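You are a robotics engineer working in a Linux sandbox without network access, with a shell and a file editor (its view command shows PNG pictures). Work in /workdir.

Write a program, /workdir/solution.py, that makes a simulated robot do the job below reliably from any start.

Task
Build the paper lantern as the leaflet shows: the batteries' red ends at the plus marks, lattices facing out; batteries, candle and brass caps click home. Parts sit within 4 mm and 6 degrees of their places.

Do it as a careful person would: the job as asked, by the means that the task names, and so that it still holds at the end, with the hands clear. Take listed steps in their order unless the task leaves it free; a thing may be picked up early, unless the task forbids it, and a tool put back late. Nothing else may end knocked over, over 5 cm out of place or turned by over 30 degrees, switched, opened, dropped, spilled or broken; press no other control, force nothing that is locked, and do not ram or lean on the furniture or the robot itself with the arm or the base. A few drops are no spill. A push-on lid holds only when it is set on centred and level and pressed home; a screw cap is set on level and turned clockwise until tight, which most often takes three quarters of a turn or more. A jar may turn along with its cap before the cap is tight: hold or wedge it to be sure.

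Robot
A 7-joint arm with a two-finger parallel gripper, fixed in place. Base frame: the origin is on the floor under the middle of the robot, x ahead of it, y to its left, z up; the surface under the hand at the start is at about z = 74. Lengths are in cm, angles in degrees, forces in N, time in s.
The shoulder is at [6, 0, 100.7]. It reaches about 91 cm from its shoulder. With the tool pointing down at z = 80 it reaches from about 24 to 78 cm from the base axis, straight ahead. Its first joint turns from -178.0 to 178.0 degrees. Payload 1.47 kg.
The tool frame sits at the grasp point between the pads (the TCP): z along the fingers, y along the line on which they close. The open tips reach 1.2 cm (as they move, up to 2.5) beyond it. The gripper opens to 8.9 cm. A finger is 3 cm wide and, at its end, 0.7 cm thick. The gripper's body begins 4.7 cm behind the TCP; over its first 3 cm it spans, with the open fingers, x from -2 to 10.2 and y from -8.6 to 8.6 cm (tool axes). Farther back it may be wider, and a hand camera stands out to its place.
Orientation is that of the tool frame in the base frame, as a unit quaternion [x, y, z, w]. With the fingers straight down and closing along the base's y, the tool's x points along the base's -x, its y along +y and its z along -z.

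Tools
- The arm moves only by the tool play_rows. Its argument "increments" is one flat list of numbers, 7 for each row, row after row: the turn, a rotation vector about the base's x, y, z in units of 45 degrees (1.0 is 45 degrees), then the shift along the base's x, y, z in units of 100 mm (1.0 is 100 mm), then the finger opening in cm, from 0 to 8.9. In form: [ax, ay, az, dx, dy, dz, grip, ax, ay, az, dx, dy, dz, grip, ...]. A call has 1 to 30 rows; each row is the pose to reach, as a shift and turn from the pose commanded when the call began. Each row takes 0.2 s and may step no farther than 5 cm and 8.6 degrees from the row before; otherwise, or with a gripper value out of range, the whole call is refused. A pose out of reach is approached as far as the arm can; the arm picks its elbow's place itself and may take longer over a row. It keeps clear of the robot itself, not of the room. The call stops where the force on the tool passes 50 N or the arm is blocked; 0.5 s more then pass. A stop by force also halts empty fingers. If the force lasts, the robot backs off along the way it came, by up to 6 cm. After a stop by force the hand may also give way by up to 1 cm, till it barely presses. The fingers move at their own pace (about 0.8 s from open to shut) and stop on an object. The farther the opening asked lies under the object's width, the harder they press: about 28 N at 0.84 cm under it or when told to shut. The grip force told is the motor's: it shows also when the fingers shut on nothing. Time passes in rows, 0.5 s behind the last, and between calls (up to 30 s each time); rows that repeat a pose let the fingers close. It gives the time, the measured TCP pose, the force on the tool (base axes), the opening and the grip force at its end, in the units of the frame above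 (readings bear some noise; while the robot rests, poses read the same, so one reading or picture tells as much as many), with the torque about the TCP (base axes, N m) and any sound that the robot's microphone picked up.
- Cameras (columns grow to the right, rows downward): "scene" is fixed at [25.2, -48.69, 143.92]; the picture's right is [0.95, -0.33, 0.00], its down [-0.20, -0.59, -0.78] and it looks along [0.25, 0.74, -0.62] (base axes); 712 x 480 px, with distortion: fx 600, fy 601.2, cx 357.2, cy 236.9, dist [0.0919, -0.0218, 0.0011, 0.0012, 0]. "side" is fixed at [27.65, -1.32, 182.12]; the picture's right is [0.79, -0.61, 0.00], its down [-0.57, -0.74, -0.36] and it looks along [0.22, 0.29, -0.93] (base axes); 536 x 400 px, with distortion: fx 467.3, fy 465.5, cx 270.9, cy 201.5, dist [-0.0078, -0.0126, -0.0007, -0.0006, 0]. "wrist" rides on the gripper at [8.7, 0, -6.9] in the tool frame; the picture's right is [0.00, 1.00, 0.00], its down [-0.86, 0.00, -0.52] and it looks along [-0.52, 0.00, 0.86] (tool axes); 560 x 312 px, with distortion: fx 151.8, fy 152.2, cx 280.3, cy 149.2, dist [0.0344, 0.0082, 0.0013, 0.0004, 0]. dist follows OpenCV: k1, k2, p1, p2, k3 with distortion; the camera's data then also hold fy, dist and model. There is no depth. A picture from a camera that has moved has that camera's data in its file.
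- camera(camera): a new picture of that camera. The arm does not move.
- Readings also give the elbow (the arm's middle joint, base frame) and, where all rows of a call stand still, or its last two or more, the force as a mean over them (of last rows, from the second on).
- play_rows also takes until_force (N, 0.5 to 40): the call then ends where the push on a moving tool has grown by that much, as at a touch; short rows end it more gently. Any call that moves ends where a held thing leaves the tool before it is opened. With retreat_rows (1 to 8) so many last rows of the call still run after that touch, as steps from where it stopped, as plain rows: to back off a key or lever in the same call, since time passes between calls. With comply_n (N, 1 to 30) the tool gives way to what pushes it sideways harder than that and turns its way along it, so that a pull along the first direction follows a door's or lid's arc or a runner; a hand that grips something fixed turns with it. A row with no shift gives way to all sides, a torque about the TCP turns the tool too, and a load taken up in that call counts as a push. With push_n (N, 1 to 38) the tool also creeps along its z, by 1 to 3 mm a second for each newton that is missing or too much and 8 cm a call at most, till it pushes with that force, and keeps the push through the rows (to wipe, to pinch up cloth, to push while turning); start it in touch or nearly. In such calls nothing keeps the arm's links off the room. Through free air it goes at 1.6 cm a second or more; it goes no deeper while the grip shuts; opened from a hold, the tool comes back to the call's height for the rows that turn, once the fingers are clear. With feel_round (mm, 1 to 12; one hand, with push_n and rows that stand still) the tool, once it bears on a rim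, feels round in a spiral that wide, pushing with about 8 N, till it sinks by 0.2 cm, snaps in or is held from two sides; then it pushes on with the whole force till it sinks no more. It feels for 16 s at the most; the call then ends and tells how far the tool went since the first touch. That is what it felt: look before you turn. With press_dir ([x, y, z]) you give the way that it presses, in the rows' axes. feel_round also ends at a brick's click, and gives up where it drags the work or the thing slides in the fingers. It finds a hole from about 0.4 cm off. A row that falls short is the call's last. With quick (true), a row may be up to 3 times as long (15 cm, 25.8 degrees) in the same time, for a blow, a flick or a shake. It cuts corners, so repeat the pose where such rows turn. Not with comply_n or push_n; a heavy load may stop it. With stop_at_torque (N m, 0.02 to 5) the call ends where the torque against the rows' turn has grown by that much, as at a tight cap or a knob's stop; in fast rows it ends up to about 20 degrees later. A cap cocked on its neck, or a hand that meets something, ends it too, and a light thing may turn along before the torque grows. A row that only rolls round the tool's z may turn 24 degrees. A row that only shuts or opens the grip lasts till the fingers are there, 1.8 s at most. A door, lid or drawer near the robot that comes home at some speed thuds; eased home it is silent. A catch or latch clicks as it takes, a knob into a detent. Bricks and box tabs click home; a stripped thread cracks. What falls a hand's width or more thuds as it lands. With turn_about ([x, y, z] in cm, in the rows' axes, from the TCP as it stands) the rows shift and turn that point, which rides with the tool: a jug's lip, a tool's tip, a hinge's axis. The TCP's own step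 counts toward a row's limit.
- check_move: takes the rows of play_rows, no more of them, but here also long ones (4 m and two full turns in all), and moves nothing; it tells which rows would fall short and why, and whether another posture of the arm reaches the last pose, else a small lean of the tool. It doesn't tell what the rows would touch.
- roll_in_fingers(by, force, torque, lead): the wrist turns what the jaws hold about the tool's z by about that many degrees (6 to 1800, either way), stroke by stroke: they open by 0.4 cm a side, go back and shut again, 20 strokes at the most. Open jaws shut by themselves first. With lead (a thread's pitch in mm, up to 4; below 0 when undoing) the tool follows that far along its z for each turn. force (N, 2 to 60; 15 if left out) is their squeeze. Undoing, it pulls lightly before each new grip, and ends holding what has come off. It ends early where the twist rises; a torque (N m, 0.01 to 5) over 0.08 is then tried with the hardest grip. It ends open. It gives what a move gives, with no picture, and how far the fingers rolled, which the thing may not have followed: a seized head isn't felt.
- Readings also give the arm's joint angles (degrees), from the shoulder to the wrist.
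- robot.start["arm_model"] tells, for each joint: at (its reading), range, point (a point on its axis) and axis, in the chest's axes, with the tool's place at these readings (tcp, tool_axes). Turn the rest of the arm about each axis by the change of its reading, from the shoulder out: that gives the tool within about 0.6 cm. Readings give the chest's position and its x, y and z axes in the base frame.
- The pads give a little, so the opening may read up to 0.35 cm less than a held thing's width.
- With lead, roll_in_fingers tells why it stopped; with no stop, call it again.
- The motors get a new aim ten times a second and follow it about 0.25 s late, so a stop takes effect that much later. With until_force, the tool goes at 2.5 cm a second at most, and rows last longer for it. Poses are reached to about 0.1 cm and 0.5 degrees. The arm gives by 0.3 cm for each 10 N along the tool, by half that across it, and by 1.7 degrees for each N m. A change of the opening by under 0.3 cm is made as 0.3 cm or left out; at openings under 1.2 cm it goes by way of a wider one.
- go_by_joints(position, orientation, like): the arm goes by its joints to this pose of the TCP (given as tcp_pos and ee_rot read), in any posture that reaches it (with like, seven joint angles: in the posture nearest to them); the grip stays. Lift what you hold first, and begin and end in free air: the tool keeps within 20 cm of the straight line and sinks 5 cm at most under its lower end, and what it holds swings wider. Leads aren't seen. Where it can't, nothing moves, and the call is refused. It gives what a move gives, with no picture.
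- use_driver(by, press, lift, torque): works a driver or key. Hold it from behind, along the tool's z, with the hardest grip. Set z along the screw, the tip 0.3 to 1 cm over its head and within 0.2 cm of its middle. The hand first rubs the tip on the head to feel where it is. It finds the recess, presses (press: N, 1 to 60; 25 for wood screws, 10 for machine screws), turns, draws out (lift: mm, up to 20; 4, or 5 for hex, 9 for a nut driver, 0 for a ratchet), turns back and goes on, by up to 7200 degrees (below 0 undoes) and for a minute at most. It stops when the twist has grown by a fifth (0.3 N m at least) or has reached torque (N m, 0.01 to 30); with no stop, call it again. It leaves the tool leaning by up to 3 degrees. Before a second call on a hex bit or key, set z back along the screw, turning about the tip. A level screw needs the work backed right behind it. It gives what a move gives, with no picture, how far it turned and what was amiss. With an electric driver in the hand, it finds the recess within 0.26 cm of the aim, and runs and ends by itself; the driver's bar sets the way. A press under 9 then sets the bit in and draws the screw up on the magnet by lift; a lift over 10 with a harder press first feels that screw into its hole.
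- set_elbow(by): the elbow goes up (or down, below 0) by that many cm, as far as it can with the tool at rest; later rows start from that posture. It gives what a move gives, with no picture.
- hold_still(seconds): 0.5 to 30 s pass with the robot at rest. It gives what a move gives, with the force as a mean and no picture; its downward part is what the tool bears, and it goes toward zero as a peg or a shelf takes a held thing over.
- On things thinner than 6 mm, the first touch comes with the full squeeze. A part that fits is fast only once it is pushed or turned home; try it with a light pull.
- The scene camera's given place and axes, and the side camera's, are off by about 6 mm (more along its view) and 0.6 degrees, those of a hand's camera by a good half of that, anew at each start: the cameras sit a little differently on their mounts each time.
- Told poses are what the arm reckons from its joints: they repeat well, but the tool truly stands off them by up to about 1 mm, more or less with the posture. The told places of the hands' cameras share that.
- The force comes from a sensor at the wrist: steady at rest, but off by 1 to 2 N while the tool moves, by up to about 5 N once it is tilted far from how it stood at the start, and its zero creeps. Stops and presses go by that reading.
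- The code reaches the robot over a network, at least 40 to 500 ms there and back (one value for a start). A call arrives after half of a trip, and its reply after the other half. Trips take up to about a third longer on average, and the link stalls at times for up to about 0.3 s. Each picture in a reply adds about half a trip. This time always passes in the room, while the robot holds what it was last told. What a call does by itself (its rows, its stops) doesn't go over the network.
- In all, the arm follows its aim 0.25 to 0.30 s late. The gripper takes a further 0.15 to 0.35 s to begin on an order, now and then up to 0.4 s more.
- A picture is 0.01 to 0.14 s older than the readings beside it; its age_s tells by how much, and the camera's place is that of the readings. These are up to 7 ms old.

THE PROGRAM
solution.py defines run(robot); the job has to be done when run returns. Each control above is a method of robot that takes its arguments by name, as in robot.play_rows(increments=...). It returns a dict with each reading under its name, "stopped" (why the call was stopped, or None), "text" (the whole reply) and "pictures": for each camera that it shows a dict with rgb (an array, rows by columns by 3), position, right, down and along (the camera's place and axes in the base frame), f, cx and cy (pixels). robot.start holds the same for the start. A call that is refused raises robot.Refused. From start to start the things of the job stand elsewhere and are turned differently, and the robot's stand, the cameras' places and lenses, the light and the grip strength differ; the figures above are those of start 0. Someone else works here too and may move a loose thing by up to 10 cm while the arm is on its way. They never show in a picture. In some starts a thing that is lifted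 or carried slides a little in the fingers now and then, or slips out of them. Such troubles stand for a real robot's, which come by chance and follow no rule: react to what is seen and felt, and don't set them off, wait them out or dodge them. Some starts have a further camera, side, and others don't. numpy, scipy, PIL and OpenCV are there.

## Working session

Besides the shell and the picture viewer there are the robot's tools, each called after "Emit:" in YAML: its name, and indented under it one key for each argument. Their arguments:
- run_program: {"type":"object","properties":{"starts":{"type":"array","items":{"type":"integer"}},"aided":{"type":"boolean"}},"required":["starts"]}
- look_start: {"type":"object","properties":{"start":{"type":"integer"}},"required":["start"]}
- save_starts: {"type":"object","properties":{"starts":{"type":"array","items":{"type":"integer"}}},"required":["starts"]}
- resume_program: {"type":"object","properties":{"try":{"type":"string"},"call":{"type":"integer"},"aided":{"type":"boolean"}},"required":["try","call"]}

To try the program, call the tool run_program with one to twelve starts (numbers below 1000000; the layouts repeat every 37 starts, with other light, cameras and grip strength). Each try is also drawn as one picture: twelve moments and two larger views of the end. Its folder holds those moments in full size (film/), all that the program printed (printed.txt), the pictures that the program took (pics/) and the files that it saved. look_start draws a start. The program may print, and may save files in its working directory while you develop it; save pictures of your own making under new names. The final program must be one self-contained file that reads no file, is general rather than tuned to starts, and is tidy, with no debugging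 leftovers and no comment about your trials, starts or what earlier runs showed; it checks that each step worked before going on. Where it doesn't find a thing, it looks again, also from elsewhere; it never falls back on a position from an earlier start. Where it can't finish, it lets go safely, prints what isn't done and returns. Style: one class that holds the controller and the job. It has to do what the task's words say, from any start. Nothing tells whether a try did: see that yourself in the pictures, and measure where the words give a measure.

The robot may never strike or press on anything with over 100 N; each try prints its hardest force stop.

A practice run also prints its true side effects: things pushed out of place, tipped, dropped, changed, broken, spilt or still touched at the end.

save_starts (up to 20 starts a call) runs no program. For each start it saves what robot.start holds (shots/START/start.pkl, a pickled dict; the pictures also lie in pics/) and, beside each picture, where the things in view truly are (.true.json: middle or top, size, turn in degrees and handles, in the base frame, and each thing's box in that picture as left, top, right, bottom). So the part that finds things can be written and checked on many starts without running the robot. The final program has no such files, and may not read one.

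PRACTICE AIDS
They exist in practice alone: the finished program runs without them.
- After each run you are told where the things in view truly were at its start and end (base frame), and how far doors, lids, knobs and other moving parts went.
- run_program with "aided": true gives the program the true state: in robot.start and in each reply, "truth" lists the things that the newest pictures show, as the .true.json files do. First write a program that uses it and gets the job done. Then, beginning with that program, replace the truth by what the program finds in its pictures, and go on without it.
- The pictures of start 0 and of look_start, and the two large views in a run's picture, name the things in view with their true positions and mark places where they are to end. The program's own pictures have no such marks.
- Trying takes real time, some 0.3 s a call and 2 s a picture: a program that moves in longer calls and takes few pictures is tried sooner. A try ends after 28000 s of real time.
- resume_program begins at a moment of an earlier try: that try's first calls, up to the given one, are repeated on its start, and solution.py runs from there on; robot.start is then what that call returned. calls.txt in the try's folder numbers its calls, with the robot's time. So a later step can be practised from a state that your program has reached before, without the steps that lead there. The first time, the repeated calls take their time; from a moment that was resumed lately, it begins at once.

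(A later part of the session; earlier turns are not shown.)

```bash
cd /workdir && cat src/c_fit.py
```

```text
# ---------------------------------------------------------------- pictures

# How much redder and yellower than grey the table top is.
TABLE_HUE = np.array([0.27, 0.37])


def ramp(value, none, full):
    return np.clip((value - none) / (full - none), 0, 1)


def tones(rgb):
    """Redness, yellowness and lightness of each pixel, and of a sample of the bright ones clear of the fingers."""
    log = np.log(cv2.GaussianBlur(np.float32(rgb)[..., :3], (0, 0), 0.7) + 8)
    every = np.dstack([log[..., 0] - log[..., 1], log[..., 1] - log[..., 2], log.mean(2)])
    upper = every[:len(every) * 55 // 100:2, ::2].reshape(-1, 3)
    return every, upper[upper[:, 2] > np.percentile(upper[:, 2], 90) - 0.6]


def colour_cast(rgb):
    """The redness and yellowness of grey, from a wide view that shows mostly grey things and the table top."""
    hues, cast = tones(rgb)[1][:, :2], np.array([0.18, 0.23])
    for _ in range(3):
        cast = np.median(hues - np.outer((hues - cast).sum(1) > TABLE_HUE.sum() / 2, TABLE_HUE), axis=0)
    return cast


def materials(rgb, cast):
    """How much each pixel looks like each material, whatever the light and the camera's cast."""
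    every, bright = tones(rgb)
    tint = (bright[:, :2] - cast).sum(1)
    grey, board = bright[tint < 0.21], bright[tint > 0.39]
    white = np.clip(np.median(grey[:, :2], axis=0), cast - 0.05, cast + 0.05) if len(grey) > 300 else cast
    level = np.median((board if len(board) > 300 else bright)[:, 2])
    red, yellow, light = np.float32(every - (*white, level)).transpose(2, 0, 1)
    tint, woody = red + yellow, red - 0.75 * yellow - 0.06 * light
    return dict(
        grey=ramp(tint, 0.38, 0.22) * ramp(light, -1.2, -0.8), pale=ramp(tint, 0.38, 0.22) * ramp(light, -0.4, -0.2),
        table=ramp(tint, 0.3, 0.4) * ramp(woody, 0.1, 0.06) * ramp(light, -0.6, -0.4),
        wood=ramp(woody, 0.05, 0.1) * ramp(woody, 0.5, 0.4) * ramp(red, 0.1, 0.2),
        timber=ramp(red, 0.1, 0.25) * ramp(light, 0.1, -0.2),
        red=ramp(red - yellow, 0.3, 0.5), pink=ramp(red - yellow, 0.22, 0.45),
        dark=ramp(tint, 0.15, 0) * ramp(light, 0, -0.2),
        brass=ramp(yellow - red, 0.2, 0.4), flame=ramp(yellow - red, 0.08, 0.2) * ramp(yellow, 0.15, 0.3),
        cream=ramp(yellow, 0.02, 0.06) * ramp(yellow, 0.26, 0.18) * ramp(red, 0.15, 0.09) * ramp(light, 0, 0.3))


def make_view(picture, tool, opening, cast):
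    """A picture of the hand's camera, with all that is needed to measure in it."""
    axes = np.c_[picture["right"], picture["down"], picture["along"]]
    rgb = np.asarray(picture["rgb"])[..., :3].astype(np.float32)
    return SimpleNamespace(
        smooth=cv2.GaussianBlur(rgb, (0, 0), 0.5), tool=tool, opening=opening,
        materials={name: np.uint8(255 * share) for name, share in materials(rgb, cast).items()},
        told=pose(Rotation.from_matrix(axes).as_matrix(), picture["position"]), fix=np.eye(4),
        focal=np.array([picture["f"], picture.get("fy", picture["f"])], float),
        centre=np.array([picture["cx"], picture["cy"]], float),
        dist=np.array(picture.get("dist", np.zeros(5)), float), size=np.array(rgb.shape[1::-1]))


def camera_of(view):
    return view.told @ view.fix


def to_pixels(view, local):
    """Pixels of points given in the camera's frame; points out of sight go far outside."""
    depth = np.maximum(local[..., 2], 1e-3)
    x, y = local[..., 0] / depth, local[..., 1] / depth
    k1, k2, p1, p2, k3 = view.dist
    r2 = x * x + y * y
    limit = 1.5 * ((view.size / 2 / view.focal) ** 2).sum()
    near = np.minimum(r2, limit)
    gain = 1 + near * (k1 + near * (k2 + near * k3))
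    inside = r2 < limit
    u = x * gain + inside * (2 * p1 * x * y + p2 * (r2 + 2 * x * x))
    v = y * gain + inside * (p1 * (r2 + 2 * y * y) + 2 * p2 * x * y)
    return np.clip(np.stack([u, v], -1) * view.focal + view.centre, -3000, 3000)


def project(view, points):
    return to_pixels(view, apply(inverse(camera_of(view)), points))


def in_frame(view, pixels, margin=2):
    return ((pixels > margin) & (pixels < view.size - 1 - margin)).all(-1)


def sample(image, pixels):
    grid = np.ascontiguousarray(pixels, np.float32)
    table = grid.reshape(-1, grid.shape[-2], 2)
    values = cv2.remap(image, table, None, cv2.INTER_LINEAR, borderMode=cv2.BORDER_REPLICATE)
    return values.reshape(grid.shape[:-1] + image.shape[2:])


def hidden_from(eye, points, screens):
    """Which points lie behind any of the screens, given as (solids, pose)."""
    hidden = np.zeros(len(points), bool)
    ends = points + 0.25 * unit(eye - points)
    for solids, T in screens:
        back = inverse(T)
        hidden |= blocked(solids, apply(back, eye), apply(back, ends), 0.06)
    return hidden


def screens_for(view, model, T, others):
    """The hand and those of the other things that may stand between the camera and a model."""
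    eye = camera_of(view)[:3, 3]
    to = apply(T, model.middle) - eye
    screens = [(hand_solids(view.opening), view.tool)]
    for other in others:
        at = apply(other.pose, other.model.middle) - eye
        share = np.clip(at @ to / (to @ to), 0, 1)
        if np.linalg.norm(at - share * to) < other.model.radius + model.radius:
            screens.append((other.model.solids, other.pose))
    return screens


def visible_edges(view, model, T, others=()):
    """The numbers of the model's edge points that the view should show."""
    camera = camera_of(view)[:3, 3]
    eye = apply(inverse(T), camera)
    look = unit(eye - model.points)
    f1, f2 = (look * model.n1).sum(1), (look * model.n2).sum(1)
    shown = np.flatnonzero((f1 * f2 < 0) | (model.sharp & (f1 > 0.08) & (f2 > 0.08)))
    shown = shown[in_frame(view, project(view, apply(T, model.points[shown])), 4)]
    if len(shown):
        shown = shown[~blocked(model.solids, eye, model.points[shown] + 0.05 * look[shown], -0.01)]
        shown = shown[~hidden_from(camera, apply(T, model.points[shown]), screens_for(view, model, T, others))]
    return shown


CONTRAST = np.array([[0.3, 0.5, 0.2], [0.9, -0.9, 0], [0.3, 0.4, -0.7]], np.float32).T


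def edge_search(view, pixels, along, reach):
    """Offsets across each expected edge to the likeliest real edge, and that edge's strength."""
    across = along[:, ::-1] * (1, -1)
    offsets = np.arange(-np.ceil(reach) - 1, np.ceil(reach) + 1.01, 0.5)
    line = pixels[:, None] + offsets[None, :, None] * across[:, None]
    profile = sum(sample(view.smooth, line + k * along[:, None]) for k in (-1, 0, 1)) / 3
    profile = 6 * profile / np.sqrt(profile.mean(1, keepdims=True) + 15) @ CONTRAST
    slope = np.linalg.norm(profile[:, 2:] - profile[:, :-2], axis=2)
    before, at, after = slope[:, :-2], slope[:, 1:-1], slope[:, 2:]
    offsets = offsets[2:-2]
    merit = ((at >= before) & (at > after)) * at / (at + 4) * np.exp(-0.5 * (offsets / (0.7 * reach)) ** 2)
    rows, best = np.arange(len(pixels)), merit.argmax(1)
    before, at, after = before[rows, best], at[rows, best], after[rows, best]
    fine = 0.25 * (before - after) / np.minimum(before - 2 * at + after, -1e-6)
    return offsets[best] + np.clip(fine, -0.25, 0.25), np.where(merit[rows, best] > 0, at, 0), across


def edge_terms(view, model, T, shown, pivot, reach):
    """Per edge point: its miss in pixels, its length, its clearness and how part and camera move it."""
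    to_camera = inverse(camera_of(view))
    world = apply(T, model.points[shown])
    local = apply(to_camera, world)
    around = to_pixels(view, local[:, None] + 0.01 * np.eye(4, 3))
    pixels, lens = around[:, 3], (around[:, :3] - around[:, 3:]) / 0.01
    step = np.einsum("nji,nj->ni", lens, model.steps[shown] @ (to_camera @ T)[:3, :3].T)
    miss, strength, across = edge_search(view, pixels, unit(step), reach)
    pull = np.einsum("ni,nji->nj", across, lens)
    own = pull @ (to_camera @ pivot)[:3, :3]
    slopes = np.c_[own, np.radians(np.cross(apply(inverse(pivot), world), own)),
                   -pull, -np.radians(np.cross(local, pull))]
    return miss, np.minimum(np.linalg.norm(step, axis=1), 5), strength ** 2 / (strength ** 2 + 9), slopes


def fit(model, T, views, spread, others=(), reaches=(6, 4, 3, 2, 1.5, 1.5), pivot=None, camera_spread=None):
    """Moves a model until its edges lie on those in the views.

    spread says how far the pose may be off along and about the axes of the pivot.
    With camera_spread, the correction of the views' common camera is found too.
    """
    free = 6 if camera_spread is None else 12
    prior = np.diag(1 / np.r_[spread, camera_spread if free == 12 else []] ** 2)
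    pivot = T if pivot is None else pivot
    on_pivot, total, chosen = inverse(pivot) @ T, np.zeros(free), None
    for count, reach in enumerate(reaches):
        if count % 3 == 0:
            chosen = [(view, visible_edges(view, model, T, others)) for view in views]
            chosen = [(view, shown) for view, shown in chosen if len(shown)]
        if not chosen:
            return SimpleNamespace(model=model, pose=T, score=0.0, seen=0.0)
        miss, length, clear, J = map(np.concatenate, zip(
            *(edge_terms(view, model, T, shown, pivot, reach) for view, shown in chosen)))
        J, change = J[:, :free], np.zeros(free)
        for _ in range(4):
            weight = length * clear / (1 + ((miss - J @ change) / (0.3 * reach)) ** 2) ** 2 / reach ** 2
            normal = J.T @ (weight[:, None] * J) + prior
            change = np.linalg.solve(normal, J.T @ (weight * miss) - prior @ total)
        total += change
        pivot = pivot @ nudge(change[:6])
        T = pivot @ on_pivot
        if free == 12:
            fix = views[0].fix @ nudge(change[6:])
            for view in views:
                view.fix = fix
    agree = clear * np.exp(-0.5 * ((miss - J @ change) / 0.6) ** 2)
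    return SimpleNamespace(model=model, pose=T, score=(length * agree).sum() / length.sum(), seen=length.sum())


def colour_match(model, T, views, others=()):
    """How well the views show the model's colours at this pose, from 0 to 1."""
    colours = model.face if model in PANELS and abs(T[2, 2]) < 0.95 else model.colours
    points = apply(T, np.vstack([group for _, group in colours]))
    owner = np.repeat(np.arange(len(colours)), [len(group) for _, group in colours])
    total, weight = np.full(len(colours), 0.004), np.full(len(colours), 0.01)
    for view in views:
        eye, pixels = camera_of(view)[:3, 3], project(view, points)
        shown = in_frame(view, pixels) & ~hidden_from(eye, points, screens_for(view, model, T, others))
        trust = shown * (20 / np.linalg.norm(points - eye, axis=1)) ** 2
        for k, (material, _) in enumerate(colours):
            total[k] += trust[owner == k] @ sample(view.materials[material], pixels[owner == k]) / 255
            weight[k] += trust[owner == k].sum()
    return (total / weight).mean()
```

```bash
cd /workdir && cat src/d_find.py
```

```text
# ---------------------------------------------------------------- finding things

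# Cells per cm in the maps of the table.
MAP_SCALE = 3
# How far a pose may be off, along and about three axes, in the different kinds of fit.
ROUGH, LOOSE, RESTING = (0.7, 0.7, 0.4, 10, 10, 15), (0.4, 0.4, 0.3, 5, 5, 6), (0.4, 0.4, 0.02, 0.4, 0.4, 6)
FLAT, IN_RACK = (2, 2, 0.05, 0.2, 0.2, 5), (0.3, 0.3, 0.04, 1.5, 1.5, 2)
NUMBERS = itertools.count()


def thing(model, T, carrier=None):
    """Something on the table; one that sits in a carrier (a mat or the plinth) moves with it."""
    return SimpleNamespace(number=next(NUMBERS), model=model, pose=T, carrier=carrier,
                           lost=False, examined=False, views=[], haunts=[], shunned=[], failures=0, moves=0)


def middle_of(item):
    return apply(item.pose, item.model.middle)


def is_mat(item):
    return item.model.name in RACKED


def twin_near(model, T, reference):
    """The pose among those that look the same which is nearest to the reference."""
    R = T[:3, :3].T @ reference[:3, :3]
    roll = np.degrees(np.arctan2(R[1, 0] - R[0, 1], R[0, 0] + R[1, 1]))
    step = 360 / model.twins
    return T @ turn(Z, roll if model.twins == ROUND else step * round(roll / step))


def misfit(model, A, B):
    """How far any corner of a model is from one pose to the other."""
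    return np.linalg.norm(apply(twin_near(model, A, B), model.corners) - apply(B, model.corners), axis=1).max()


def is_large(model):
    return model.radius > 11


def on_table(model, T):
    """A large thing's pose, made level and put down on the table."""
    return flat(*T[:2, 3], TABLE - model.corners[:, 2].min(), bearing(T[:3, 0]))


def overlap(a, b):
    """Whether two things take up the same room."""
    cores = [(apply(inverse(q.pose) @ p.pose, np.vstack([group for _, group in p.model.colours])), q)
             for p, q in ((a, b), (b, a))]
    return any(depth_in(body, points).max() > -0.1 for points, q in cores for body in q.model.solids)


def ground_height(points, things):
    """The height of the table, mat or plinth under each point."""
    points = np.atleast_2d(points)
    height = np.full(len(points), TABLE)
    for item in things:
        if is_mat(item) or item.model is PLINTH:
            local = apply(inverse(item.pose), np.c_[points[:, :2], np.full(len(points), item.pose[2, 3] - 0.4)])
            height = np.where(depth_in(item.model.solids[0], local) > 0, np.maximum(height, item.pose[2, 3]), height)
    return height


def uncovered(view, others):
    """A mask of the pixels that show neither the hand nor a known thing other than a mat."""
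    mask = np.ones(view.smooth.shape[:2], np.uint8)
    screens = [(hand_solids(view.opening), view.tool)] + [(o.model.solids, o.pose) for o in others if not is_mat(o)]
    for solids, T in screens:
        to_camera = inverse(camera_of(view)) @ T
        for body in solids:
            local = apply(to_camera, body.skin)
            local = local[local[:, 2] > 0.5]
            if len(local) > 2:
                cv2.fillConvexPoly(mask, cv2.convexHull(np.round(to_pixels(view, local)).astype(np.int32)), 0)
    return cv2.erode(mask, np.ones((3, 3))).astype(np.float32)


def map_points(centre, half, height):
    steps = np.arange(-half, half, 1 / MAP_SCALE)
    x, y = np.meshgrid(centre[0] + steps, centre[1] + steps)
    return np.dstack([x, y, np.broadcast_to(height, x.shape)])


def overhead(views, points, names, others):
    """Maps of some materials at a grid of points, drawn from all views that show them."""
    maps = {name: np.full(points.shape[:2], 0.002, np.float32) for name in names}
    weight = np.full(points.shape[:2], 0.01, np.float32)
    for view in views:
        local = apply(inverse(camera_of(view)), points).astype(np.float32)
        pixels = to_pixels(view, local)
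        trust = in_frame(view, pixels) * sample(uncovered(view, others), pixels) * 900 / (local ** 2).sum(2)
        weight += trust
        for name in names:
            maps[name] += trust * sample(view.materials[name], pixels) / 255
    return {name: maps[name] / weight for name in names}


def table_outline(views, centre, half):
    """The corners of the table top, as far as the views show it."""
    points = map_points(centre, half, TABLE)
    maps = overhead(views, points, ("table", "pale"), [])
    top = cv2.morphologyEx((maps["table"] + maps["pale"] > 0.6).astype(np.uint8), cv2.MORPH_OPEN, np.ones((4, 4)))
    count, labels, stats, _ = cv2.connectedComponentsWithStats(top)
    if count < 2:
        return None
    found = points[labels == 1 + stats[1:, cv2.CC_STAT_AREA].argmax()]
    return cv2.convexHull(found[:, :2].astype(np.float32))


def proposals(model, views, others, table, centre, half, count):
    """The places and turns on the table where the views look most like the model's plan."""
    points = map_points(centre, half, TABLE)
    ground = ground_height(points.reshape(-1, 3), others).reshape(points.shape[:2])
    points[..., 2] = (TABLE if is_large(model) else ground) + model.plan_z
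    names = {material for material, *_ in model.plan}
    maps = overhead(views, points, names, [other for other in others if "wood" in names or other.model is not PLINTH])
    top = np.zeros(points.shape[:2], np.uint8)
    cv2.fillConvexPoly(top, np.round((table - points[0, 0, :2]) * MAP_SCALE).astype(np.int32), 1)
    in_reach = reach_to(points) < 88
    possible = cv2.dilate(top, np.ones((7, 7))) * (ground == TABLE if is_large(model) else in_reach)
    maps = {name: values * possible for name, values in maps.items()}
    size = max(np.hypot(np.abs(xs).max(), np.abs(ys).max()) for _, xs, ys, _ in model.plan)
    steps = np.arange(-np.ceil(size * MAP_SCALE), np.ceil(size * MAP_SCALE) + 1) / MAP_SCALE
    grid = np.dstack(np.meshgrid(steps, steps, 0))
    best, best_yaw = np.full(top.shape, -1.0), np.zeros(top.shape)
    whole = 360 if model in (BATTERY, LEAFLET) else 180
    for yaw in np.linspace(0, whole, int(whole * min(size, 10) / 50) + 1, endpoint=False):
        x, y, _ = apply(turn(Z, -yaw), grid).transpose(2, 0, 1)
        kernels = dict.fromkeys(maps, 0)
        for material, xs, ys, weight in model.plan:
            inside = (x >= xs[0]) & (x <= xs[1]) & (y >= ys[0]) & (y <= ys[1])
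            kernels[material] = kernels[material] + weight * inside / inside.sum()
        score = sum(cv2.filter2D(maps[name], -1, kernels[name], borderType=cv2.BORDER_CONSTANT) for name in maps)
        best_yaw[score > best] = yaw
        best = np.maximum(best, score)
    found = []
    while len(found) < count and best.max() > 0.3:
        at = np.unravel_index(best.argmax(), best.shape)
        found.append(flat(*points[at][:2], points[at][2] - model.plan_z, best_yaw[at]))
        best[np.linalg.norm(points[..., :2] - points[at][:2], axis=2) < max(1.5, min(size / 2.5, 8))] = -1
    return found


def top_up(T):
    """A panel's pose with its higher end for the top."""
    return T @ UPENDED if T[2, 2] < 0 else T


def window_poses(model, view):
    """The poses of a panel that would explain the four-sided patches of its paper's colour in a view."""
    lens, paper = np.vstack([np.c_[np.diag(view.focal), view.centre], Z]), view.materials[model.face[0][0]]
    for size in (3, 5):
        mask = cv2.morphologyEx(np.uint8(paper > 127), cv2.MORPH_CLOSE, np.ones((size, size)))
        for patch in cv2.findContours(mask, cv2.RETR_LIST, cv2.CHAIN_APPROX_SIMPLE)[0]:
            if cv2.contourArea(patch) > 120 and len(cv2.convexHull(patch)) > 3:
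                corners = np.float32(cv2.approxPolyN(patch, 4)).reshape(4, 2)
                for first in (0, 1):
                    _, *solutions = cv2.solvePnPGeneric(WINDOW, np.roll(corners, first, 0), lens, view.dist,
                                                        flags=cv2.SOLVEPNP_IPPE)
                    for spin, place, miss in zip(*solutions):
                        if miss < 0.06 * np.sqrt(cv2.contourArea(patch)):
                            seen = nudge(np.r_[place.ravel(), np.degrees(spin.ravel())])
                            yield top_up(camera_of(view) @ seen @ turn(X, 90) @ shift(z=-5.9))


def panel_proposals(model, views, others, centre, half, count):
    """The poses, lying, leaning or standing, in which the views look most like a panel that is not yet known."""
    known, results = [other for other in others if other.model in PANELS], []
    for T in (T for view in views for T in window_poses(model, view)):
        middle, lowest = apply(T, model.middle), apply(T, model.corners)[:, 2].min()
        if (np.linalg.norm(middle[:2] - centre[:2]) < half and TABLE - 3 < lowest < TABLE + 16
                and all(np.linalg.norm(middle - middle_of(other)) > 2.5 for other in known)):
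            results.append(fit_level(model, T, nearest_views(model, T, views, others), ROUGH, others, (8, 6, 4, 3, 2)))
    return [result.pose for result in sorted(results, key=lambda result: -result.worth)[:count]]


def plinth_proposals(plinth, views, others, count):
    """The places and turns on the plinth, where its colour can't show it, at which a post's edges are best seen."""
    views, steps = nearest_views(PLINTH, plinth.pose, views, ()), range(-7, 8, 2)
    posts = [thing(POST, plinth.pose @ flat(x, y, 0, yaw) @ POST.lies[0])
             for x, y, yaw in spots(steps, steps, range(0, 180, 15))]
    results = [fit_level(POST, post.pose, views, (1, 1, 0.02, 0.4, 0.4, 8), others, (8, 5, 3)) for post in posts
               if not any(overlap(post, other) for other in others if other.carrier is plinth)]
    return [plan_under(result, others) for result in sorted(results, key=lambda result: -result.score)[:count]]


def nearest_views(model, T, views, others):
    """The three views that show the most of a model at a pose."""
    return sorted(views, key=lambda view: -len(visible_edges(view, model, T, others))
                  / np.linalg.norm(camera_of(view)[:3, 3] - T[:3, 3]))[:3]


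def judged(result, views, others):
    """Adds to a fit how well its colours agree, and its worth as a whole."""
    result.views, result.colour = views, colour_match(result.model, result.pose, views, others)
    result.worth = result.score * (0.25 + 0.75 * result.colour)
    return result


def heights_above(points, others):
    """How far each point lies above the table or whatever else is under it."""
    under = np.full(len(points), TABLE)
    for body in [placed(other.pose, body) for other in others for body in other.model.solids]:
        if np.linalg.norm((points - body.middle)[:, :2], axis=1).min() < body.radius:
            up = np.where(np.abs(body.planes[:, 2]) < 1e-9, 1e-9, body.planes[:, 2])
            z = -(points[:, :2] @ body.planes[:, :2].T + body.planes[:, 3]) / up
            top, bottom = np.where(up > 0, z, np.inf).min(1), np.where(up < 0, z, -np.inf).max(1)
            under = np.where((top > bottom) & (top < points[:, 2] + 0.35), np.maximum(under, top), under)
    return points[:, 2] - under


def settled(model, T, others):
    """The pose to which a thing sinks and tips if it is let go just there."""
    middle = apply(T, model.middle)
    points = apply(T, np.vstack([model.points, model.corners]))
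    tips = spots(np.arange(-8, 8.1, 0.5), np.arange(-8, 8.1, 0.5), [0])
    drops = (heights_above(points, others) + np.radians(tips) @ np.cross(points - middle, Z).T).min(1)
    k = np.argmax(drops - 1e-3 * np.abs(tips).sum(1))
    return shift(*(middle - drops[k] * Z)) @ nudge(np.r_[0, 0, 0, tips[k]]) @ shift(*-middle) @ T


def agreement(model, T, view, others):
    """How well one view shows a model's edges at this very pose."""
    return fit(model, T, [view], [0.01] * 6, others, (1.5,)).score


def fit_level(model, T, views, spread, others, reaches=(4, 3, 2, 1.5)):
    """A judged fit; the spread is given for the base's axes through the model's middle."""
    return judged(fit(model, T, views, spread, others, reaches, shift(*apply(T, model.middle))), views, others)


def best_of(results):
    return max(results, key=lambda result: result.worth)


def fits_round(model, T, views, spread, others, radii, yaws=(0,)):
    """Fits that start on rings round a pose, and turned from it about the vertical."""
    return [fit_level(model, T @ shift(*by) @ turn(T[2, :3], yaw), views, spread, others, (5, 4, 3, 2, 1.5, 1.5))
            for radius in radii for by in ring(radius, 0, 4 if radius else 1) for yaw in yaws]


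def locate(model, T, views, others):
    """Measures a loose thing: the fit is shaken out of false minima, then set on what carries it."""
    best = fit_level(model, T, views, LOOSE, others)
    for _ in range(3):
        sight = unit(apply(best.pose, model.middle) - camera_of(views[-1])[:3, 3])
        rival = best_of(fit_level(model, moved(best.pose, by * axis), views, LOOSE, others)
                        for axis in (*best.pose[:3, :3].T, sight) for by in (-0.9, -0.45, 0.45, 0.9))
        best, gain = best_of([best, rival]), rival.worth - best.worth
        if gain < 0.03:
            break
    resting = best_of(fit_level(model, settled(model, moved(best.pose, -by * sight), others), views, RESTING, others)
                      for by in (0, 0.6))
    resting = fit_level(model, settled(model, resting.pose, others), views, RESTING, others)
    return resting if resting.worth > 0.88 * best.worth and resting.seen > 0.6 * best.seen else best


def rolled_right(result, others):
    """The fit of a post or rail with its grooves or notches turned the way that accounts for the most edges."""
    axis, step = (Z, 90) if result.model is POST else (X, 180)
    rivals = [fit_level(result.model, result.pose @ turn(axis, roll), result.views, RESTING, others)
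              for roll in range(0, 360, step)]
    return max(rivals, key=lambda rival: (rival.score - 0.4) * rival.seen)


def faced_right(result, others):
    """The fit of a loose panel with its higher end for the top, and its lattice on the side that shows bars."""
    grid, T = spots(np.arange(-3.5, 3.6, 0.1), [0], (3.8, 4.8, 7, 8)), result.pose
    points, wrong = apply(T, grid), 0
    for view in result.views:
        eye, pixels = camera_of(view)[:3, 3], project(view, points)
        shown = in_frame(view, pixels) & ~hidden_from(eye, points, screens_for(view, result.model, T, others))
        if shown.mean() > 0.4:
            light = np.log(sample(view.smooth, pixels[shown])[:, 0] + 8)
            bars = abs(np.mean((light - light.mean()) * np.exp(2j * np.pi * grid[shown, 0] / 1.78)))
            wrong += unit(eye - middle_of(result)) @ T[:3, 1] * np.clip(bars / 0.012 - 1, -1, 1) * shown.mean()
            result.bars = getattr(result, "bars", []) + [round(bars, 3)]  #DEV
    result.pose = top_up(T @ turn(Z, 180 * (wrong > 0)))
    return result


def identify(model, plan, views, others):
    """The best fit among all the ways in which the model may rest under a plan's pose."""
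    spread, reaches = (FLAT, (8, 6, 4, 3, 2)) if is_large(model) else (ROUGH, (5, 3, 2))
    tried = [fit_level(model, plan @ lie, views, spread, others, reaches) for lie in model.lies]
    tried.sort(key=lambda result: -result.worth)
    best = best_of(fit_level(model, result.pose, views, spread, others, (3, 2, 1.5, 1.5)) for result in tried[:3])
    return best if is_large(model) else locate(model, best.pose, views, others)


def reconsidered(result, start, others):
    """A fit, or a better one among the other ways in which the thing may rest there or where it was expected."""
    if result.model in PANELS:
        result = best_of([result] + search(result.model, result.views, others, None, middle_of(start), 5, 1))
        spun = identify(result.model, result.pose @ shift(z=5.9) @ turn(Y, 90) @ shift(z=-5.9), result.views, others)
        return faced_right(best_of([result, spun]), others)
    for _ in range(3):
        rival = identify(result.model, plan_under(start, others), result.views, others)
        result = rival if rival.worth > 1.03 * result.worth else result
        if result.score > 0.7 or np.linalg.norm((middle_of(result) - middle_of(start))[:2]) < 0.12:
            break
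        start = result
    return rolled_right(result, others) if result.model in (POST, RAIL) else result


def convincing(result):
    """Whether a fit shows enough of the model, and that well enough, to be the thing itself."""
    large = is_large(result.model)
    least = 0.2 if large else 0.3 if result.model in (CAP, CANDLE) else 0.44
    like = result.worth > least and result.colour > (0.25 if large else 0.35)
    pale_rail = result.model is RAIL and result.score > 0.62 and result.colour > 0.2
    return (like or pale_rail) and result.seen > 18 * min(result.model.radius, 6)


def search(model, views, others, table, centre, half, wanted):
    """Up to so many things of one model that the views show and that are not among the others."""
    plans = (panel_proposals(model, views, others, centre, half, wanted + 2) if model in PANELS
             else proposals(model, views, others, table, centre, half, wanted + 3))
    for other in others if model is POST else ():
        plans += plinth_proposals(other, views, others, 3) if other.model is PLINTH else []
    found = [identify(model, plan, nearest_views(model, plan @ model.lies[0], views, others), others) for plan in plans]
    chosen = []
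    for result in sorted(filter(convincing, found), key=lambda r: -r.worth):
        if not any(overlap(result, other) for other in chosen + list(others) if other.model is model):
            chosen.append(result)
    return chosen[:wanted]


def plan_under(item, others):
    """The pose of the plan that belongs to a resting thing."""
    middle = middle_of(item)
    lengthwise = item.pose[:3, 2 if item.model.twins == ROUND or item.model is POST else 0]
    return flat(*middle[:2], ground_height(middle, others)[0], bearing(lengthwise))
```

```bash
cd /workdir && sed -n 1,440p src/m_builder.py
```

```text
# ---------------------------------------------------------------- the builder

# The middle and half the width of the area that is searched.
WORKSPACE = (40, 10), 75
# Radius, height and azimuths of the rounds of first pictures.
SWEEPS = ((44, 114, (75, 35, -5, -45)), (52, 110, (95, 55, 15, -25, -65)), (38, 112, (85, 60, 30, 0, -30, -55)))
# How far the arm yields for each newton: sideways, and at the most when it presses down with a long reach.
GIVE, MOST_GIVE = 0.015, 0.12
# How high a part stands over its seat before it clicks, and how far a seated part may seem to be off.
DETENT, SEATED = 0.2, 0.45
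# The offsets that are tried in turn: for rails on their pins, for panels at their grooves, for all other parts.
SWAYS = (0.6, 0.9, 1.1, 1.1, 1.3, 1.1, 1.3, 1.1)
ACROSS = (0, 0.09, -0.09, 0, 0.18, -0.18, 0.05, -0.05, 0.27, -0.27)
SEARCH_PATTERN = [(0, 0)] + [(r * np.cos(a), r * np.sin(a)) for r, count in ((0.15, 6), (0.3, 10))
                             for a in np.arange(count) * 2 * np.pi / count]


class LanternBuilder:
    """Moves the arm, keeps track of the things on the table and builds the lantern."""

    def __init__(self, robot):
        self.robot = robot
        self.working_on = self.latched = None
        self.pictures = self.searches = 0
        self.read(robot.start)
        self.aim, self.asked = self.tool, min(self.opening, WIDEST)
        self.camera = self.fix = np.eye(4)
        self.casts = [colour_cast(robot.start["pictures"]["wrist"]["rgb"])]
        self.things, self.steps = [], leaflet_steps()
        self.table = self.plinth = self.held = None

    # ------------------------------------------------------------ moving

    def read(self, reply):
        self.reply = reply
        self.tool = pose(Rotation.from_quat(reply["ee_rot"]).as_matrix(), reply["tcp_pos"])
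        self.force, self.opening = np.array(reply["ft_force"], float), reply["grip_width"]
        self.joints = np.array(reply["joint angles"], float)
        for sound in re.findall("snap|click|pop", reply["text"]):
            self.latched = None if sound == "pop" else self.working_on

    def play(self, rows, opening=None, **options):
        """Runs through tool poses and tells whether the arm got to the last of them."""
        self.asked = self.asked if opening is None else float(np.clip(opening, 0, WIDEST))
        while rows:
            count = 1
            while count < min(len(rows), 30) and apart(self.aim, rows[count])[1] < 120:
                count += 1
            sent, rows = rows[:count], rows[count:]
            increments = [np.r_[rotation_between(self.aim, T) / 45, (T - self.aim)[:3, 3] / 10, self.asked]
                          for T in sent]
            self.read(self.robot.play_rows(increments=np.ravel(increments).tolist(), **options))
            halted = bool(self.reply["stopped"]) or "out of reach" in self.reply["text"]
            if "on the row's line" in self.reply["text"]:
                way = [blend(A, B, share) for A, B in zip([self.aim] + sent, sent) for share in np.linspace(0, 1, 11)]
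                self.aim = min(way, key=lambda T: np.linalg.norm((T - self.tool)[:3, 3]))
            else:
                self.aim = self.tool if halted else sent[-1]
            if apart(self.aim, self.tool)[0] > 0.3 + MOST_GIVE * np.linalg.norm(self.force):
                self.aim, halted = self.tool, True
            if halted:
                return False
        return True

    def line(self, goal, step=2.0, opening=None, **options):
        return self.play(straight_leg(self.aim, goal, step), opening, **options)

    def rise(self, height, step=2.0):
        return self.line(moved(self.aim, height * Z), step)

    def set_fingers(self, opening):
        self.play([self.aim] * 2, opening)

    def others(self, *items):
        """All things but these and the one in the hand."""
        left_out = [item.number for item in items] + ([self.held.item.number] if self.held else [])
        return [other for other in self.things if other.number not in left_out]

    def load(self, opening=None):
        if self.held:
            return hand_load(self.opening, self.held.item.model, self.held.grip)
        return hand_load(max(self.opening, opening or 0))

    def place_about_axis(self):
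        """The aim in polar terms, its twist counted the way the wrist is wound."""
        place = to_polar(self.aim)
        if abs(place[5]) > 120 and place[5] * self.joints[6] > 0:
            place[5] -= 360 * np.sign(place[5])
        return place

    def follow_route(self, goal, opening=None):
        rows = route(self.place_about_axis(), goal, self.load(opening), room_of(self.others()))
        if rows is None:
            raise RuntimeError("there is no way for the hand")
        arrived = self.play(rows, opening)
        self.check_hold()
        return arrived

    def swing_to(self, goal, like):
        """Goes to a pose by the joints, in a posture like the given one; tells whether that could be done."""
        try:
            self.read(self.robot.go_by_joints(position=goal[:3, 3].tolist(), like=np.array(like, float).tolist(),
                                              orientation=Rotation.from_matrix(goal[:3, :3]).as_quat().tolist()))
        except self.robot.Refused:
            return False
        self.aim = goal if apart(goal, self.tool)[0] < 0.25 else self.tool
        self.check_hold()
        return True

    def straighten_arm(self):
        """Brings the elbow, which wanders as the arm moves, back over the middle of the arm."""
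        start, room = self.place_about_axis(), room_of(self.others())
        free = [p for p in (raised(start, start[2] + up) for up in range(0, 40, 4))
                if gap(from_polar(p), self.load(), room, 6) > 5]
        if free and free[0][2] > start[2]:
            self.follow_route(free[0])
        place = self.place_about_axis()
        posture = [place[0], self.joints[1], 0, self.joints[3], 0, self.joints[5], -place[5]]
        if self.joints[5] < 0 or not self.swing_to(self.aim, posture):
            self.rise(max(0, 108 - self.aim[2, 3]))
            self.swing_to(from_polar((place[0], 42, 112, 0, 0, 0)), [place[0], 0, 0, 100, 0, 80, 0])

    def travel(self, goal, opening=None):
        """Goes to a pose, over whatever stands in the way."""
        if goal is None:
            raise RuntimeError("there is no place for the hand")
        for again in (False, True):
            if again or abs(self.joints[2]) > 50 or self.joints[5] < 0:
                self.straighten_arm()
            arrived = self.follow_route(to_polar(goal), opening)
            distance, angle = apart(self.tool, goal)
            if 0.13 < distance < 0.6 and angle < 3 and not self.reply["stopped"]:
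                self.note("resync", None, round(distance, 2), round(angle, 1))  #DEV
                self.aim = self.tool
                arrived = self.line(goal)
            if arrived:
                return
            self.note("SHORT", None, self.reply["stopped"], np.round(apart(self.aim, goal), 1), self.joints)  #DEV
        raise RuntimeError("the arm did not get where it was sent")

    # ------------------------------------------------------------ looking

    def snap(self):
        picture = self.robot.camera(camera="wrist")["pictures"]["wrist"]
        if self.plinth is None:
            self.casts.append(colour_cast(picture["rgb"]))
        view = make_view(picture, self.tool, self.opening, np.median(self.casts, axis=0))
        self.pictures += 1
        self.camera = blend(self.camera, inverse(self.tool) @ view.told, 1 / self.pictures)
        view.tool, view.fix = view.told @ inverse(self.camera), self.fix
        if self.held:
            self.held.item.pose = view.tool @ self.held.grip
        self.seen(view, picture)  #DEV
        return view

    def look_at(self, point, distance, twist=None, earlier=()):
        self.travel(vantage(np.array(point), distance, self.aim, self.load(), self.others(), twist, earlier))
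        return self.snap()

    def look_round(self, point, distance, count=2):
        views = []
        for _ in range(count):
            views.append(self.look_at(point, distance, earlier=views))
        return views

    def screens(self, *items):
        """The things that may hide these from the camera."""
        return [other for other in self.things if not other.lost and all(other is not item for item in items)]

    def neighbours(self, item):
        """The parts near a thing that are easily moved, the nearest first."""
        def distance(other):
            return np.linalg.norm(middle_of(other) - middle_of(item))

        return sorted((other for other in self.others(item)
                       if other.carrier is not self.plinth and not is_large(other.model) and other.model not in PANELS
                       and distance(other) < 9 + other.model.radius + item.model.radius), key=distance)

    def carried(self, item):
        return [other for other in self.things if other.carrier is item]

    def is_built_in(self, result):
        """Whether a fit has landed on a part that the lantern already holds."""
        thickness = np.ptp(result.model.corners, axis=0).min()
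        return any(np.linalg.norm(middle_of(part) - middle_of(result)) < 0.9 * thickness
                   for part in self.carried(self.plinth) if part.model is result.model)

    def move(self, item, T):
        """Notes a new pose for a thing and for all that it carries."""
        change = (on_table(item.model, T) if is_large(item.model) else T) @ inverse(item.pose)
        for other in [item] + self.carried(item):
            other.pose = change @ other.pose

    def set_lost(self, item, lost):
        for other in [item] + self.carried(item):
            other.lost, other.views = lost, []

    def collect(self, model, views, centre, half):
        """Searches the views for the things of a model that are lost or not yet known."""
        known = [item for item in self.things if item.model is model]
        lost = [item for item in known if item.lost]
        wanted = next(count for kind, count in STOCK if kind is model) - len(known) + len(lost)
        for result in search(model, views, self.screens(), self.table, centre, half, wanted) if wanted else ():
            if lost:
                item = lost.pop(np.argmin([apart(other.pose, result.pose)[0] for other in lost]))
            else:
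                item = thing(model, result.pose)
                self.things += [item] + [thing(part, item.pose @ T, item) for part, T in RACKED.get(model.name, ())]
            self.move(item, result.pose)
            self.set_lost(item, False)
            item.views = result.views
            self.note("found", result)  #DEV

    def sweep(self, radius, height, azimuths):
        views = []
        for azimuth in sorted(azimuths, reverse=bool(bearing(self.aim[:3, 3] - SHOULDER) > 15)):
            T = from_polar((azimuth, radius, height, 0, -20, 0))
            if gap(T, self.load(), room_of(self.others())) > 1.5:
                self.travel(T)
                views.append(self.snap())
        return views

    def survey(self):
        """Finds the table, the large things on it and as many of the small ones as show."""
        self.rise(max(0, 110 - self.aim[2, 3]))
        views = []
        for radius, height, azimuths in SWEEPS:
            views += self.sweep(radius, height, azimuths)
            self.table, self.things = table_outline(views, *WORKSPACE), []
            for model, _ in STOCK[:4] if self.table is not None else ():
                self.collect(model, views, *WORKSPACE)
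            if sum(is_large(item.model) for item in self.things) == 4:
                break
        else:
            raise RuntimeError("the plinth, the mats and the leaflet were not all found")
        self.plinth = next(item for item in self.things if item.model is PLINTH)
        self.calibrate()
        for view in views:
            view.fix = self.fix
        for mat in [item for item in self.things if is_mat(item)]:
            close = []
            for x in (8, -8):
                close.append(self.look_at(apply(mat.pose, (x, -9, 0)), 27, earlier=close))
            mat.views = mat.views + close
            views += close
        for item in self.things:
            if is_large(item.model) and item is not self.plinth:
                self.refit(item, item.views, (0.5, 0.5, 0.03, 0.1, 0.1, 2))
        for model, _ in STOCK[4:9]:
            self.collect(model, views, *WORKSPACE)

    def calibrate(self):
        """Finds how the camera sits on the hand from views of the plinth from all sides."""
        for _ in range(4):
            T, others = self.plinth.pose, self.screens(self.plinth)
            views = [self.look_at(T[:3, 3], distance, twist)
                     for twist, distance in ((-110, 19), (-20, 30), (15, 17), (110, 19))]
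            for reaches in ((12, 10, 8, 6, 4, 3), (8, 6, 4, 3, 2, 1.5, 1.5, 1.5)):
                T = fit(PLINTH, on_table(PLINTH, T), views, (1, 1, 0.03, 0.1, 0.1, 3), others, reaches,
                        camera_spread=(0.4, 0.4, 0.6, 0.5, 0.5, 0.5)).pose
            self.note("calibrated", fit_level(PLINTH, T, views, [0.01] * 6, others, (1.5,)), np.round([agreement(PLINTH, T, view, others) for view in views], 2), vec(views[0].fix))  #DEV
            if min(agreement(PLINTH, T, view, others) for view in views) > 0.38:
                self.fix = views[0].fix
                return self.move(self.plinth, T)
            self.find_again(self.plinth)
        raise RuntimeError("the plinth could not be measured")

    def refit(self, item, views, spread):
        """Measures a thing anew whose pose is nearly known; tells whether it is there."""
        model, others = item.model, self.screens(item)
        results = [fit_level(model, item.pose @ turn(X, lean), views, spread, others, (5, 4, 3, 2, 1.5, 1.5))
                   for lean in (LEANS if model in PANELS else (0,))]
        result = max(results, key=lambda other: other.worth + 0.05 * (other is results[0]))
        shifted = fits_round(model, item.pose, views, spread, others, (0.5, 1.1))
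        result = max([result] + shifted, key=lambda other: other.score + 0.05 * (other is result))
        newest = agreement(model, result.pose, views[-1], others)
        self.note("refit", result, round(newest, 2), apply(result.pose, item.model.middle) - middle_of(item), rotation_between(item.pose, result.pose))  #DEV
        if newest < 0.25 or newest < 0.55 and result.colour < 0.25:
            return False
        self.move(item, result.pose)
        item.views = views[-3:]
        return True

    def relocate(self, item, views, afresh=False):
        """Measures a part in views of which the last is new; tells whether it is still there."""
        if item.carrier is not None:
            return self.refit(item, views, IN_RACK)
        model, others = item.model, self.screens(item)
        result = locate(model, item.pose, views, others)
        if afresh:
            result = reconsidered(result, item, others)
        newest, alone = agreement(model, result.pose, views[-1], others), locate(model, result.pose, views[-1:], others)
        drift = np.linalg.norm(np.subtract(*project(views[-1], [middle_of(result), middle_of(alone)])))
        self.note("locate", result, getattr(result, "bars", ""), f"new {newest:.2f} alone {alone.score:.2f} {drift:.1f} up {result.pose[2, 2]:.2f}", apply(result.pose, item.model.middle) - middle_of(item))  #DEV
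        if newest < 0.28 or not convincing(result) or alone.score > newest + 0.2 and drift > 4:
            if afresh or not convincing(alone) or misfit(model, alone.pose, item.pose) > 0.7:
                return False
            result, views = alone, views[-1:]
        if self.is_built_in(result):
            return False
        item.pose, item.views = twin_near(model, result.pose, item.pose), views[-3:]
        return True

    def measure_plinth(self, views, farthest=1.2):
        """Measures the plinth with all that is built on it; tells whether it is there."""
        plinth, parts = self.plinth, self.carried(self.plinth)
        model = joined(PLINTH, [(part.model, inverse(plinth.pose) @ part.pose) for part in parts])
        others, results = self.screens(plinth, *parts), []
        for radius in np.arange(0, farthest + 0.1, 0.4):
            results += [fit(model, moved(plinth.pose, by), views, (0.4, 0.4, 0.03, 0.1, 0.1, 2), others)
                        for by in ring(radius, 0, max(1, round(12 * radius)))]
            result = max(results, key=lambda other: other.score)
            if result.score > 0.48:
                break
        self.note("plinth", judged(result, views, others), len(results), (result.pose - plinth.pose)[:3, 3], round(rotation_between(plinth.pose, result.pose)[2], 1))  #DEV
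        stayed = misfit(PLINTH, result.pose, plinth.pose) < 0.3
        if result.score < (0.25 if stayed else 0.36) or result.seen < 200:
            return False
        self.move(plinth, result.pose)
        return True

    def try_haunts(self, item, haunts):
        """Whether a lost part is at or near one of these poses, each given with what would carry it there."""
        model, others = item.model, self.screens(item)
        for T, carrier in haunts:
            if np.linalg.norm((apply(T, model.middle) - middle_of(item))[:2]) < 8:
                views = self.look_round(apply(T, model.middle), 17 + model.radius / 2)
                result = best_of(result for lean in (LEANS if model in PANELS else (0,)) for result in fits_round(
                    model, T @ turn(X, lean), views, IN_RACK, others, (0, 0.5, 1.1), (0, -15, 15)))
                doubtful = not convincing(result) and model not in PANELS
                if doubtful or model in PANELS and misfit(model, result.pose, T) > 0.6:
                    result, carrier = locate(model, result.pose, views, others), None
                self.note("haunt", result, round(misfit(model, result.pose, T), 2))  #DEV
                if (convincing(result) and result.worth > 0.5 * doubtful and not self.is_built_in(result)
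                        and misfit(model, result.pose, T) < (0.6 if carrier else 3.5)):
                    item.pose, item.carrier, item.lost, item.views = result.pose, carrier, False, views
                    return True
        return False

    def find_again(self, item):
        """Looks for a thing that is not where it was: first round about that place, then everywhere."""
        self.set_lost(item, True)
        if item.carrier is not None and not self.held:
            with contextlib.suppress(RuntimeError):
                self.find_again(item.carrier)
            self.set_lost(item.carrier, False)
            if self.refit(item, [self.look_at(middle_of(item), 22)], IN_RACK):
                return
            item.carrier, item.lost = None, True
        if self.try_haunts(item, item.haunts[:1] + item.haunts[1:][-1:]):
            return
        centre, views = np.r_[middle_of(item)[:2], MAT_TOP], []
        for distance in (32, 26, 26):
            views.append(self.look_at(centre, distance + 8 * is_large(item.model), earlier=views))
            for other in self.neighbours(item) if len(views) == 3 and item.haunts else ():
                self.relocate(other, views)
            if len(views) > 1:
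                self.collect(item.model, views, centre, 14 + item.model.radius)
                if not item.lost:
                    return
        if not (item.haunts and self.try_haunts(item, [(item.pose, None)])):
            self.search_table(item.model)
        if item.lost:
            raise RuntimeError(f"a {item.model.name} was not found again")

    def find_plinth(self):
        """Finds the plinth anew; only a pose that also fits all that is built on it counts."""
        plinth, before = self.plinth, self.plinth.pose
        if self.measure_plinth(self.look_round(before[:3, 3], 34), 2.4):
            return
        try:
            self.find_again(plinth)
            if not self.measure_plinth(self.look_round(plinth.pose[:3, 3], 30)):
                raise RuntimeError("the plinth was not found again")
        except RuntimeError:
            self.move(plinth, before)
            self.set_lost(plinth, False)
            raise

    def search_table(self, model):
        """Looks over the whole table for the missing things of a model, each time from other places."""
        self.searches += 1
        before = sum(item.model is model for item in self.screens())
        for radius, height, step in ((42, 110, 32), (58, 102, 24), (36, 104, 32)):
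            azimuths = np.arange(self.searches * 0.38 % 1 * step - 70, 104, step)
            self.collect(model, self.sweep(radius, height, azimuths), *WORKSPACE)
            if sum(item.model is model for item in self.screens()) > before:
                return

    def inspect(self, item):
        """Takes a close look at a part, and finds it again if it has gone."""
        last_known, item.examined = item.pose, True
        for _ in range(3):
            if item.lost:
                self.find_again(item)
            point, distance = middle_of(item), 15.5 + item.model.radius / 2
            if item.carrier:
                views = self.look_round(point, distance + 3, 1)
            else:
                views = self.look_round(point, distance, 3 if item.model in (POST, *PANELS) else 2)
            if self.relocate(item, views, afresh=True):
                return
            item.pose, item.lost = item.pose if item.carrier else last_known, True
        raise RuntimeError(f"a {item.model.name} could not be made out")

    # ------------------------------------------------------------ holding

    def check_hold(self):
        """Notes whether the held part has left the fingers, or has worked its way to their edge."""
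        held = self.held
        if held and (self.opening < self.asked + 0.2 or "left the tool" in self.reply["text"]):
            T, self.held = self.tool @ held.grip, None
            held.item.pose, held.item.lost = settled(held.item.model, T, self.screens(held.item)), True
            raise RuntimeError(f"a {held.item.model.name} slipped out of the fingers")
        if held and self.opening < held.width - 0.25:
            held.width, held.shaky = self.opening, True

    def measure_hold(self, view):
        """Measures how the part lies between the pads, where it may have slid or swung; gives the fit."""
        held, model = self.held, self.held.item.model
        anchor = apply(held.grip, held.manner.anchor)
        T, pivot = view.tool @ held.grip, view.tool @ shift(*anchor)
        depth = tip_reach(self.opening) - apply(held.grip, held.manner.contacts)[:, 2].min()
        spins, play = ((-24, -12, 0, 12, 24), 6) if model is ROOF else ((0,), 0.3)
        result = fit(model, T, [view], (0.15, 0.01, 0.06, 0.2, 2, 0.3), (), (4, 3, 2, 1.5, 1.5), pivot)
        starts = [moved(pivot, -drop * Z) @ turn(Y, swing) @ turn(Z, spin)
                  for drop in np.arange(0, np.clip(depth, 0, 4) + 0.5, 0.42)
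                  for swing in (-18, -8, 0, 8, 18) for spin in spins]
        spread = (0.15, 0.01, 0.3, 0.2, 4, play)
        slid = [fit(model, start @ inverse(pivot) @ T, [view], spread, (), (6, 4, 3, 2, 1.5), start)
                for start in starts]

        def merit(other):
            return other.score * min(1, 1.1 * other.seen / (result.seen + 1))

        best = max(slid, key=lambda other: merit(other) - 0.004 * apart(other.pose, T)[1])
        self.note("hold", judged(result, [view], ()), vec(inverse(pivot) @ result.pose @ inverse(T) @ pivot)[::2], f"| alt {best.score:.2f} n{best.seen:.0f}", vec(inverse(pivot) @ best.pose @ inverse(T) @ pivot)[::2], self.opening)  #DEV
        if merit(best) - 0.004 * apart(best.pose, T)[1] > result.score + 0.08:
```

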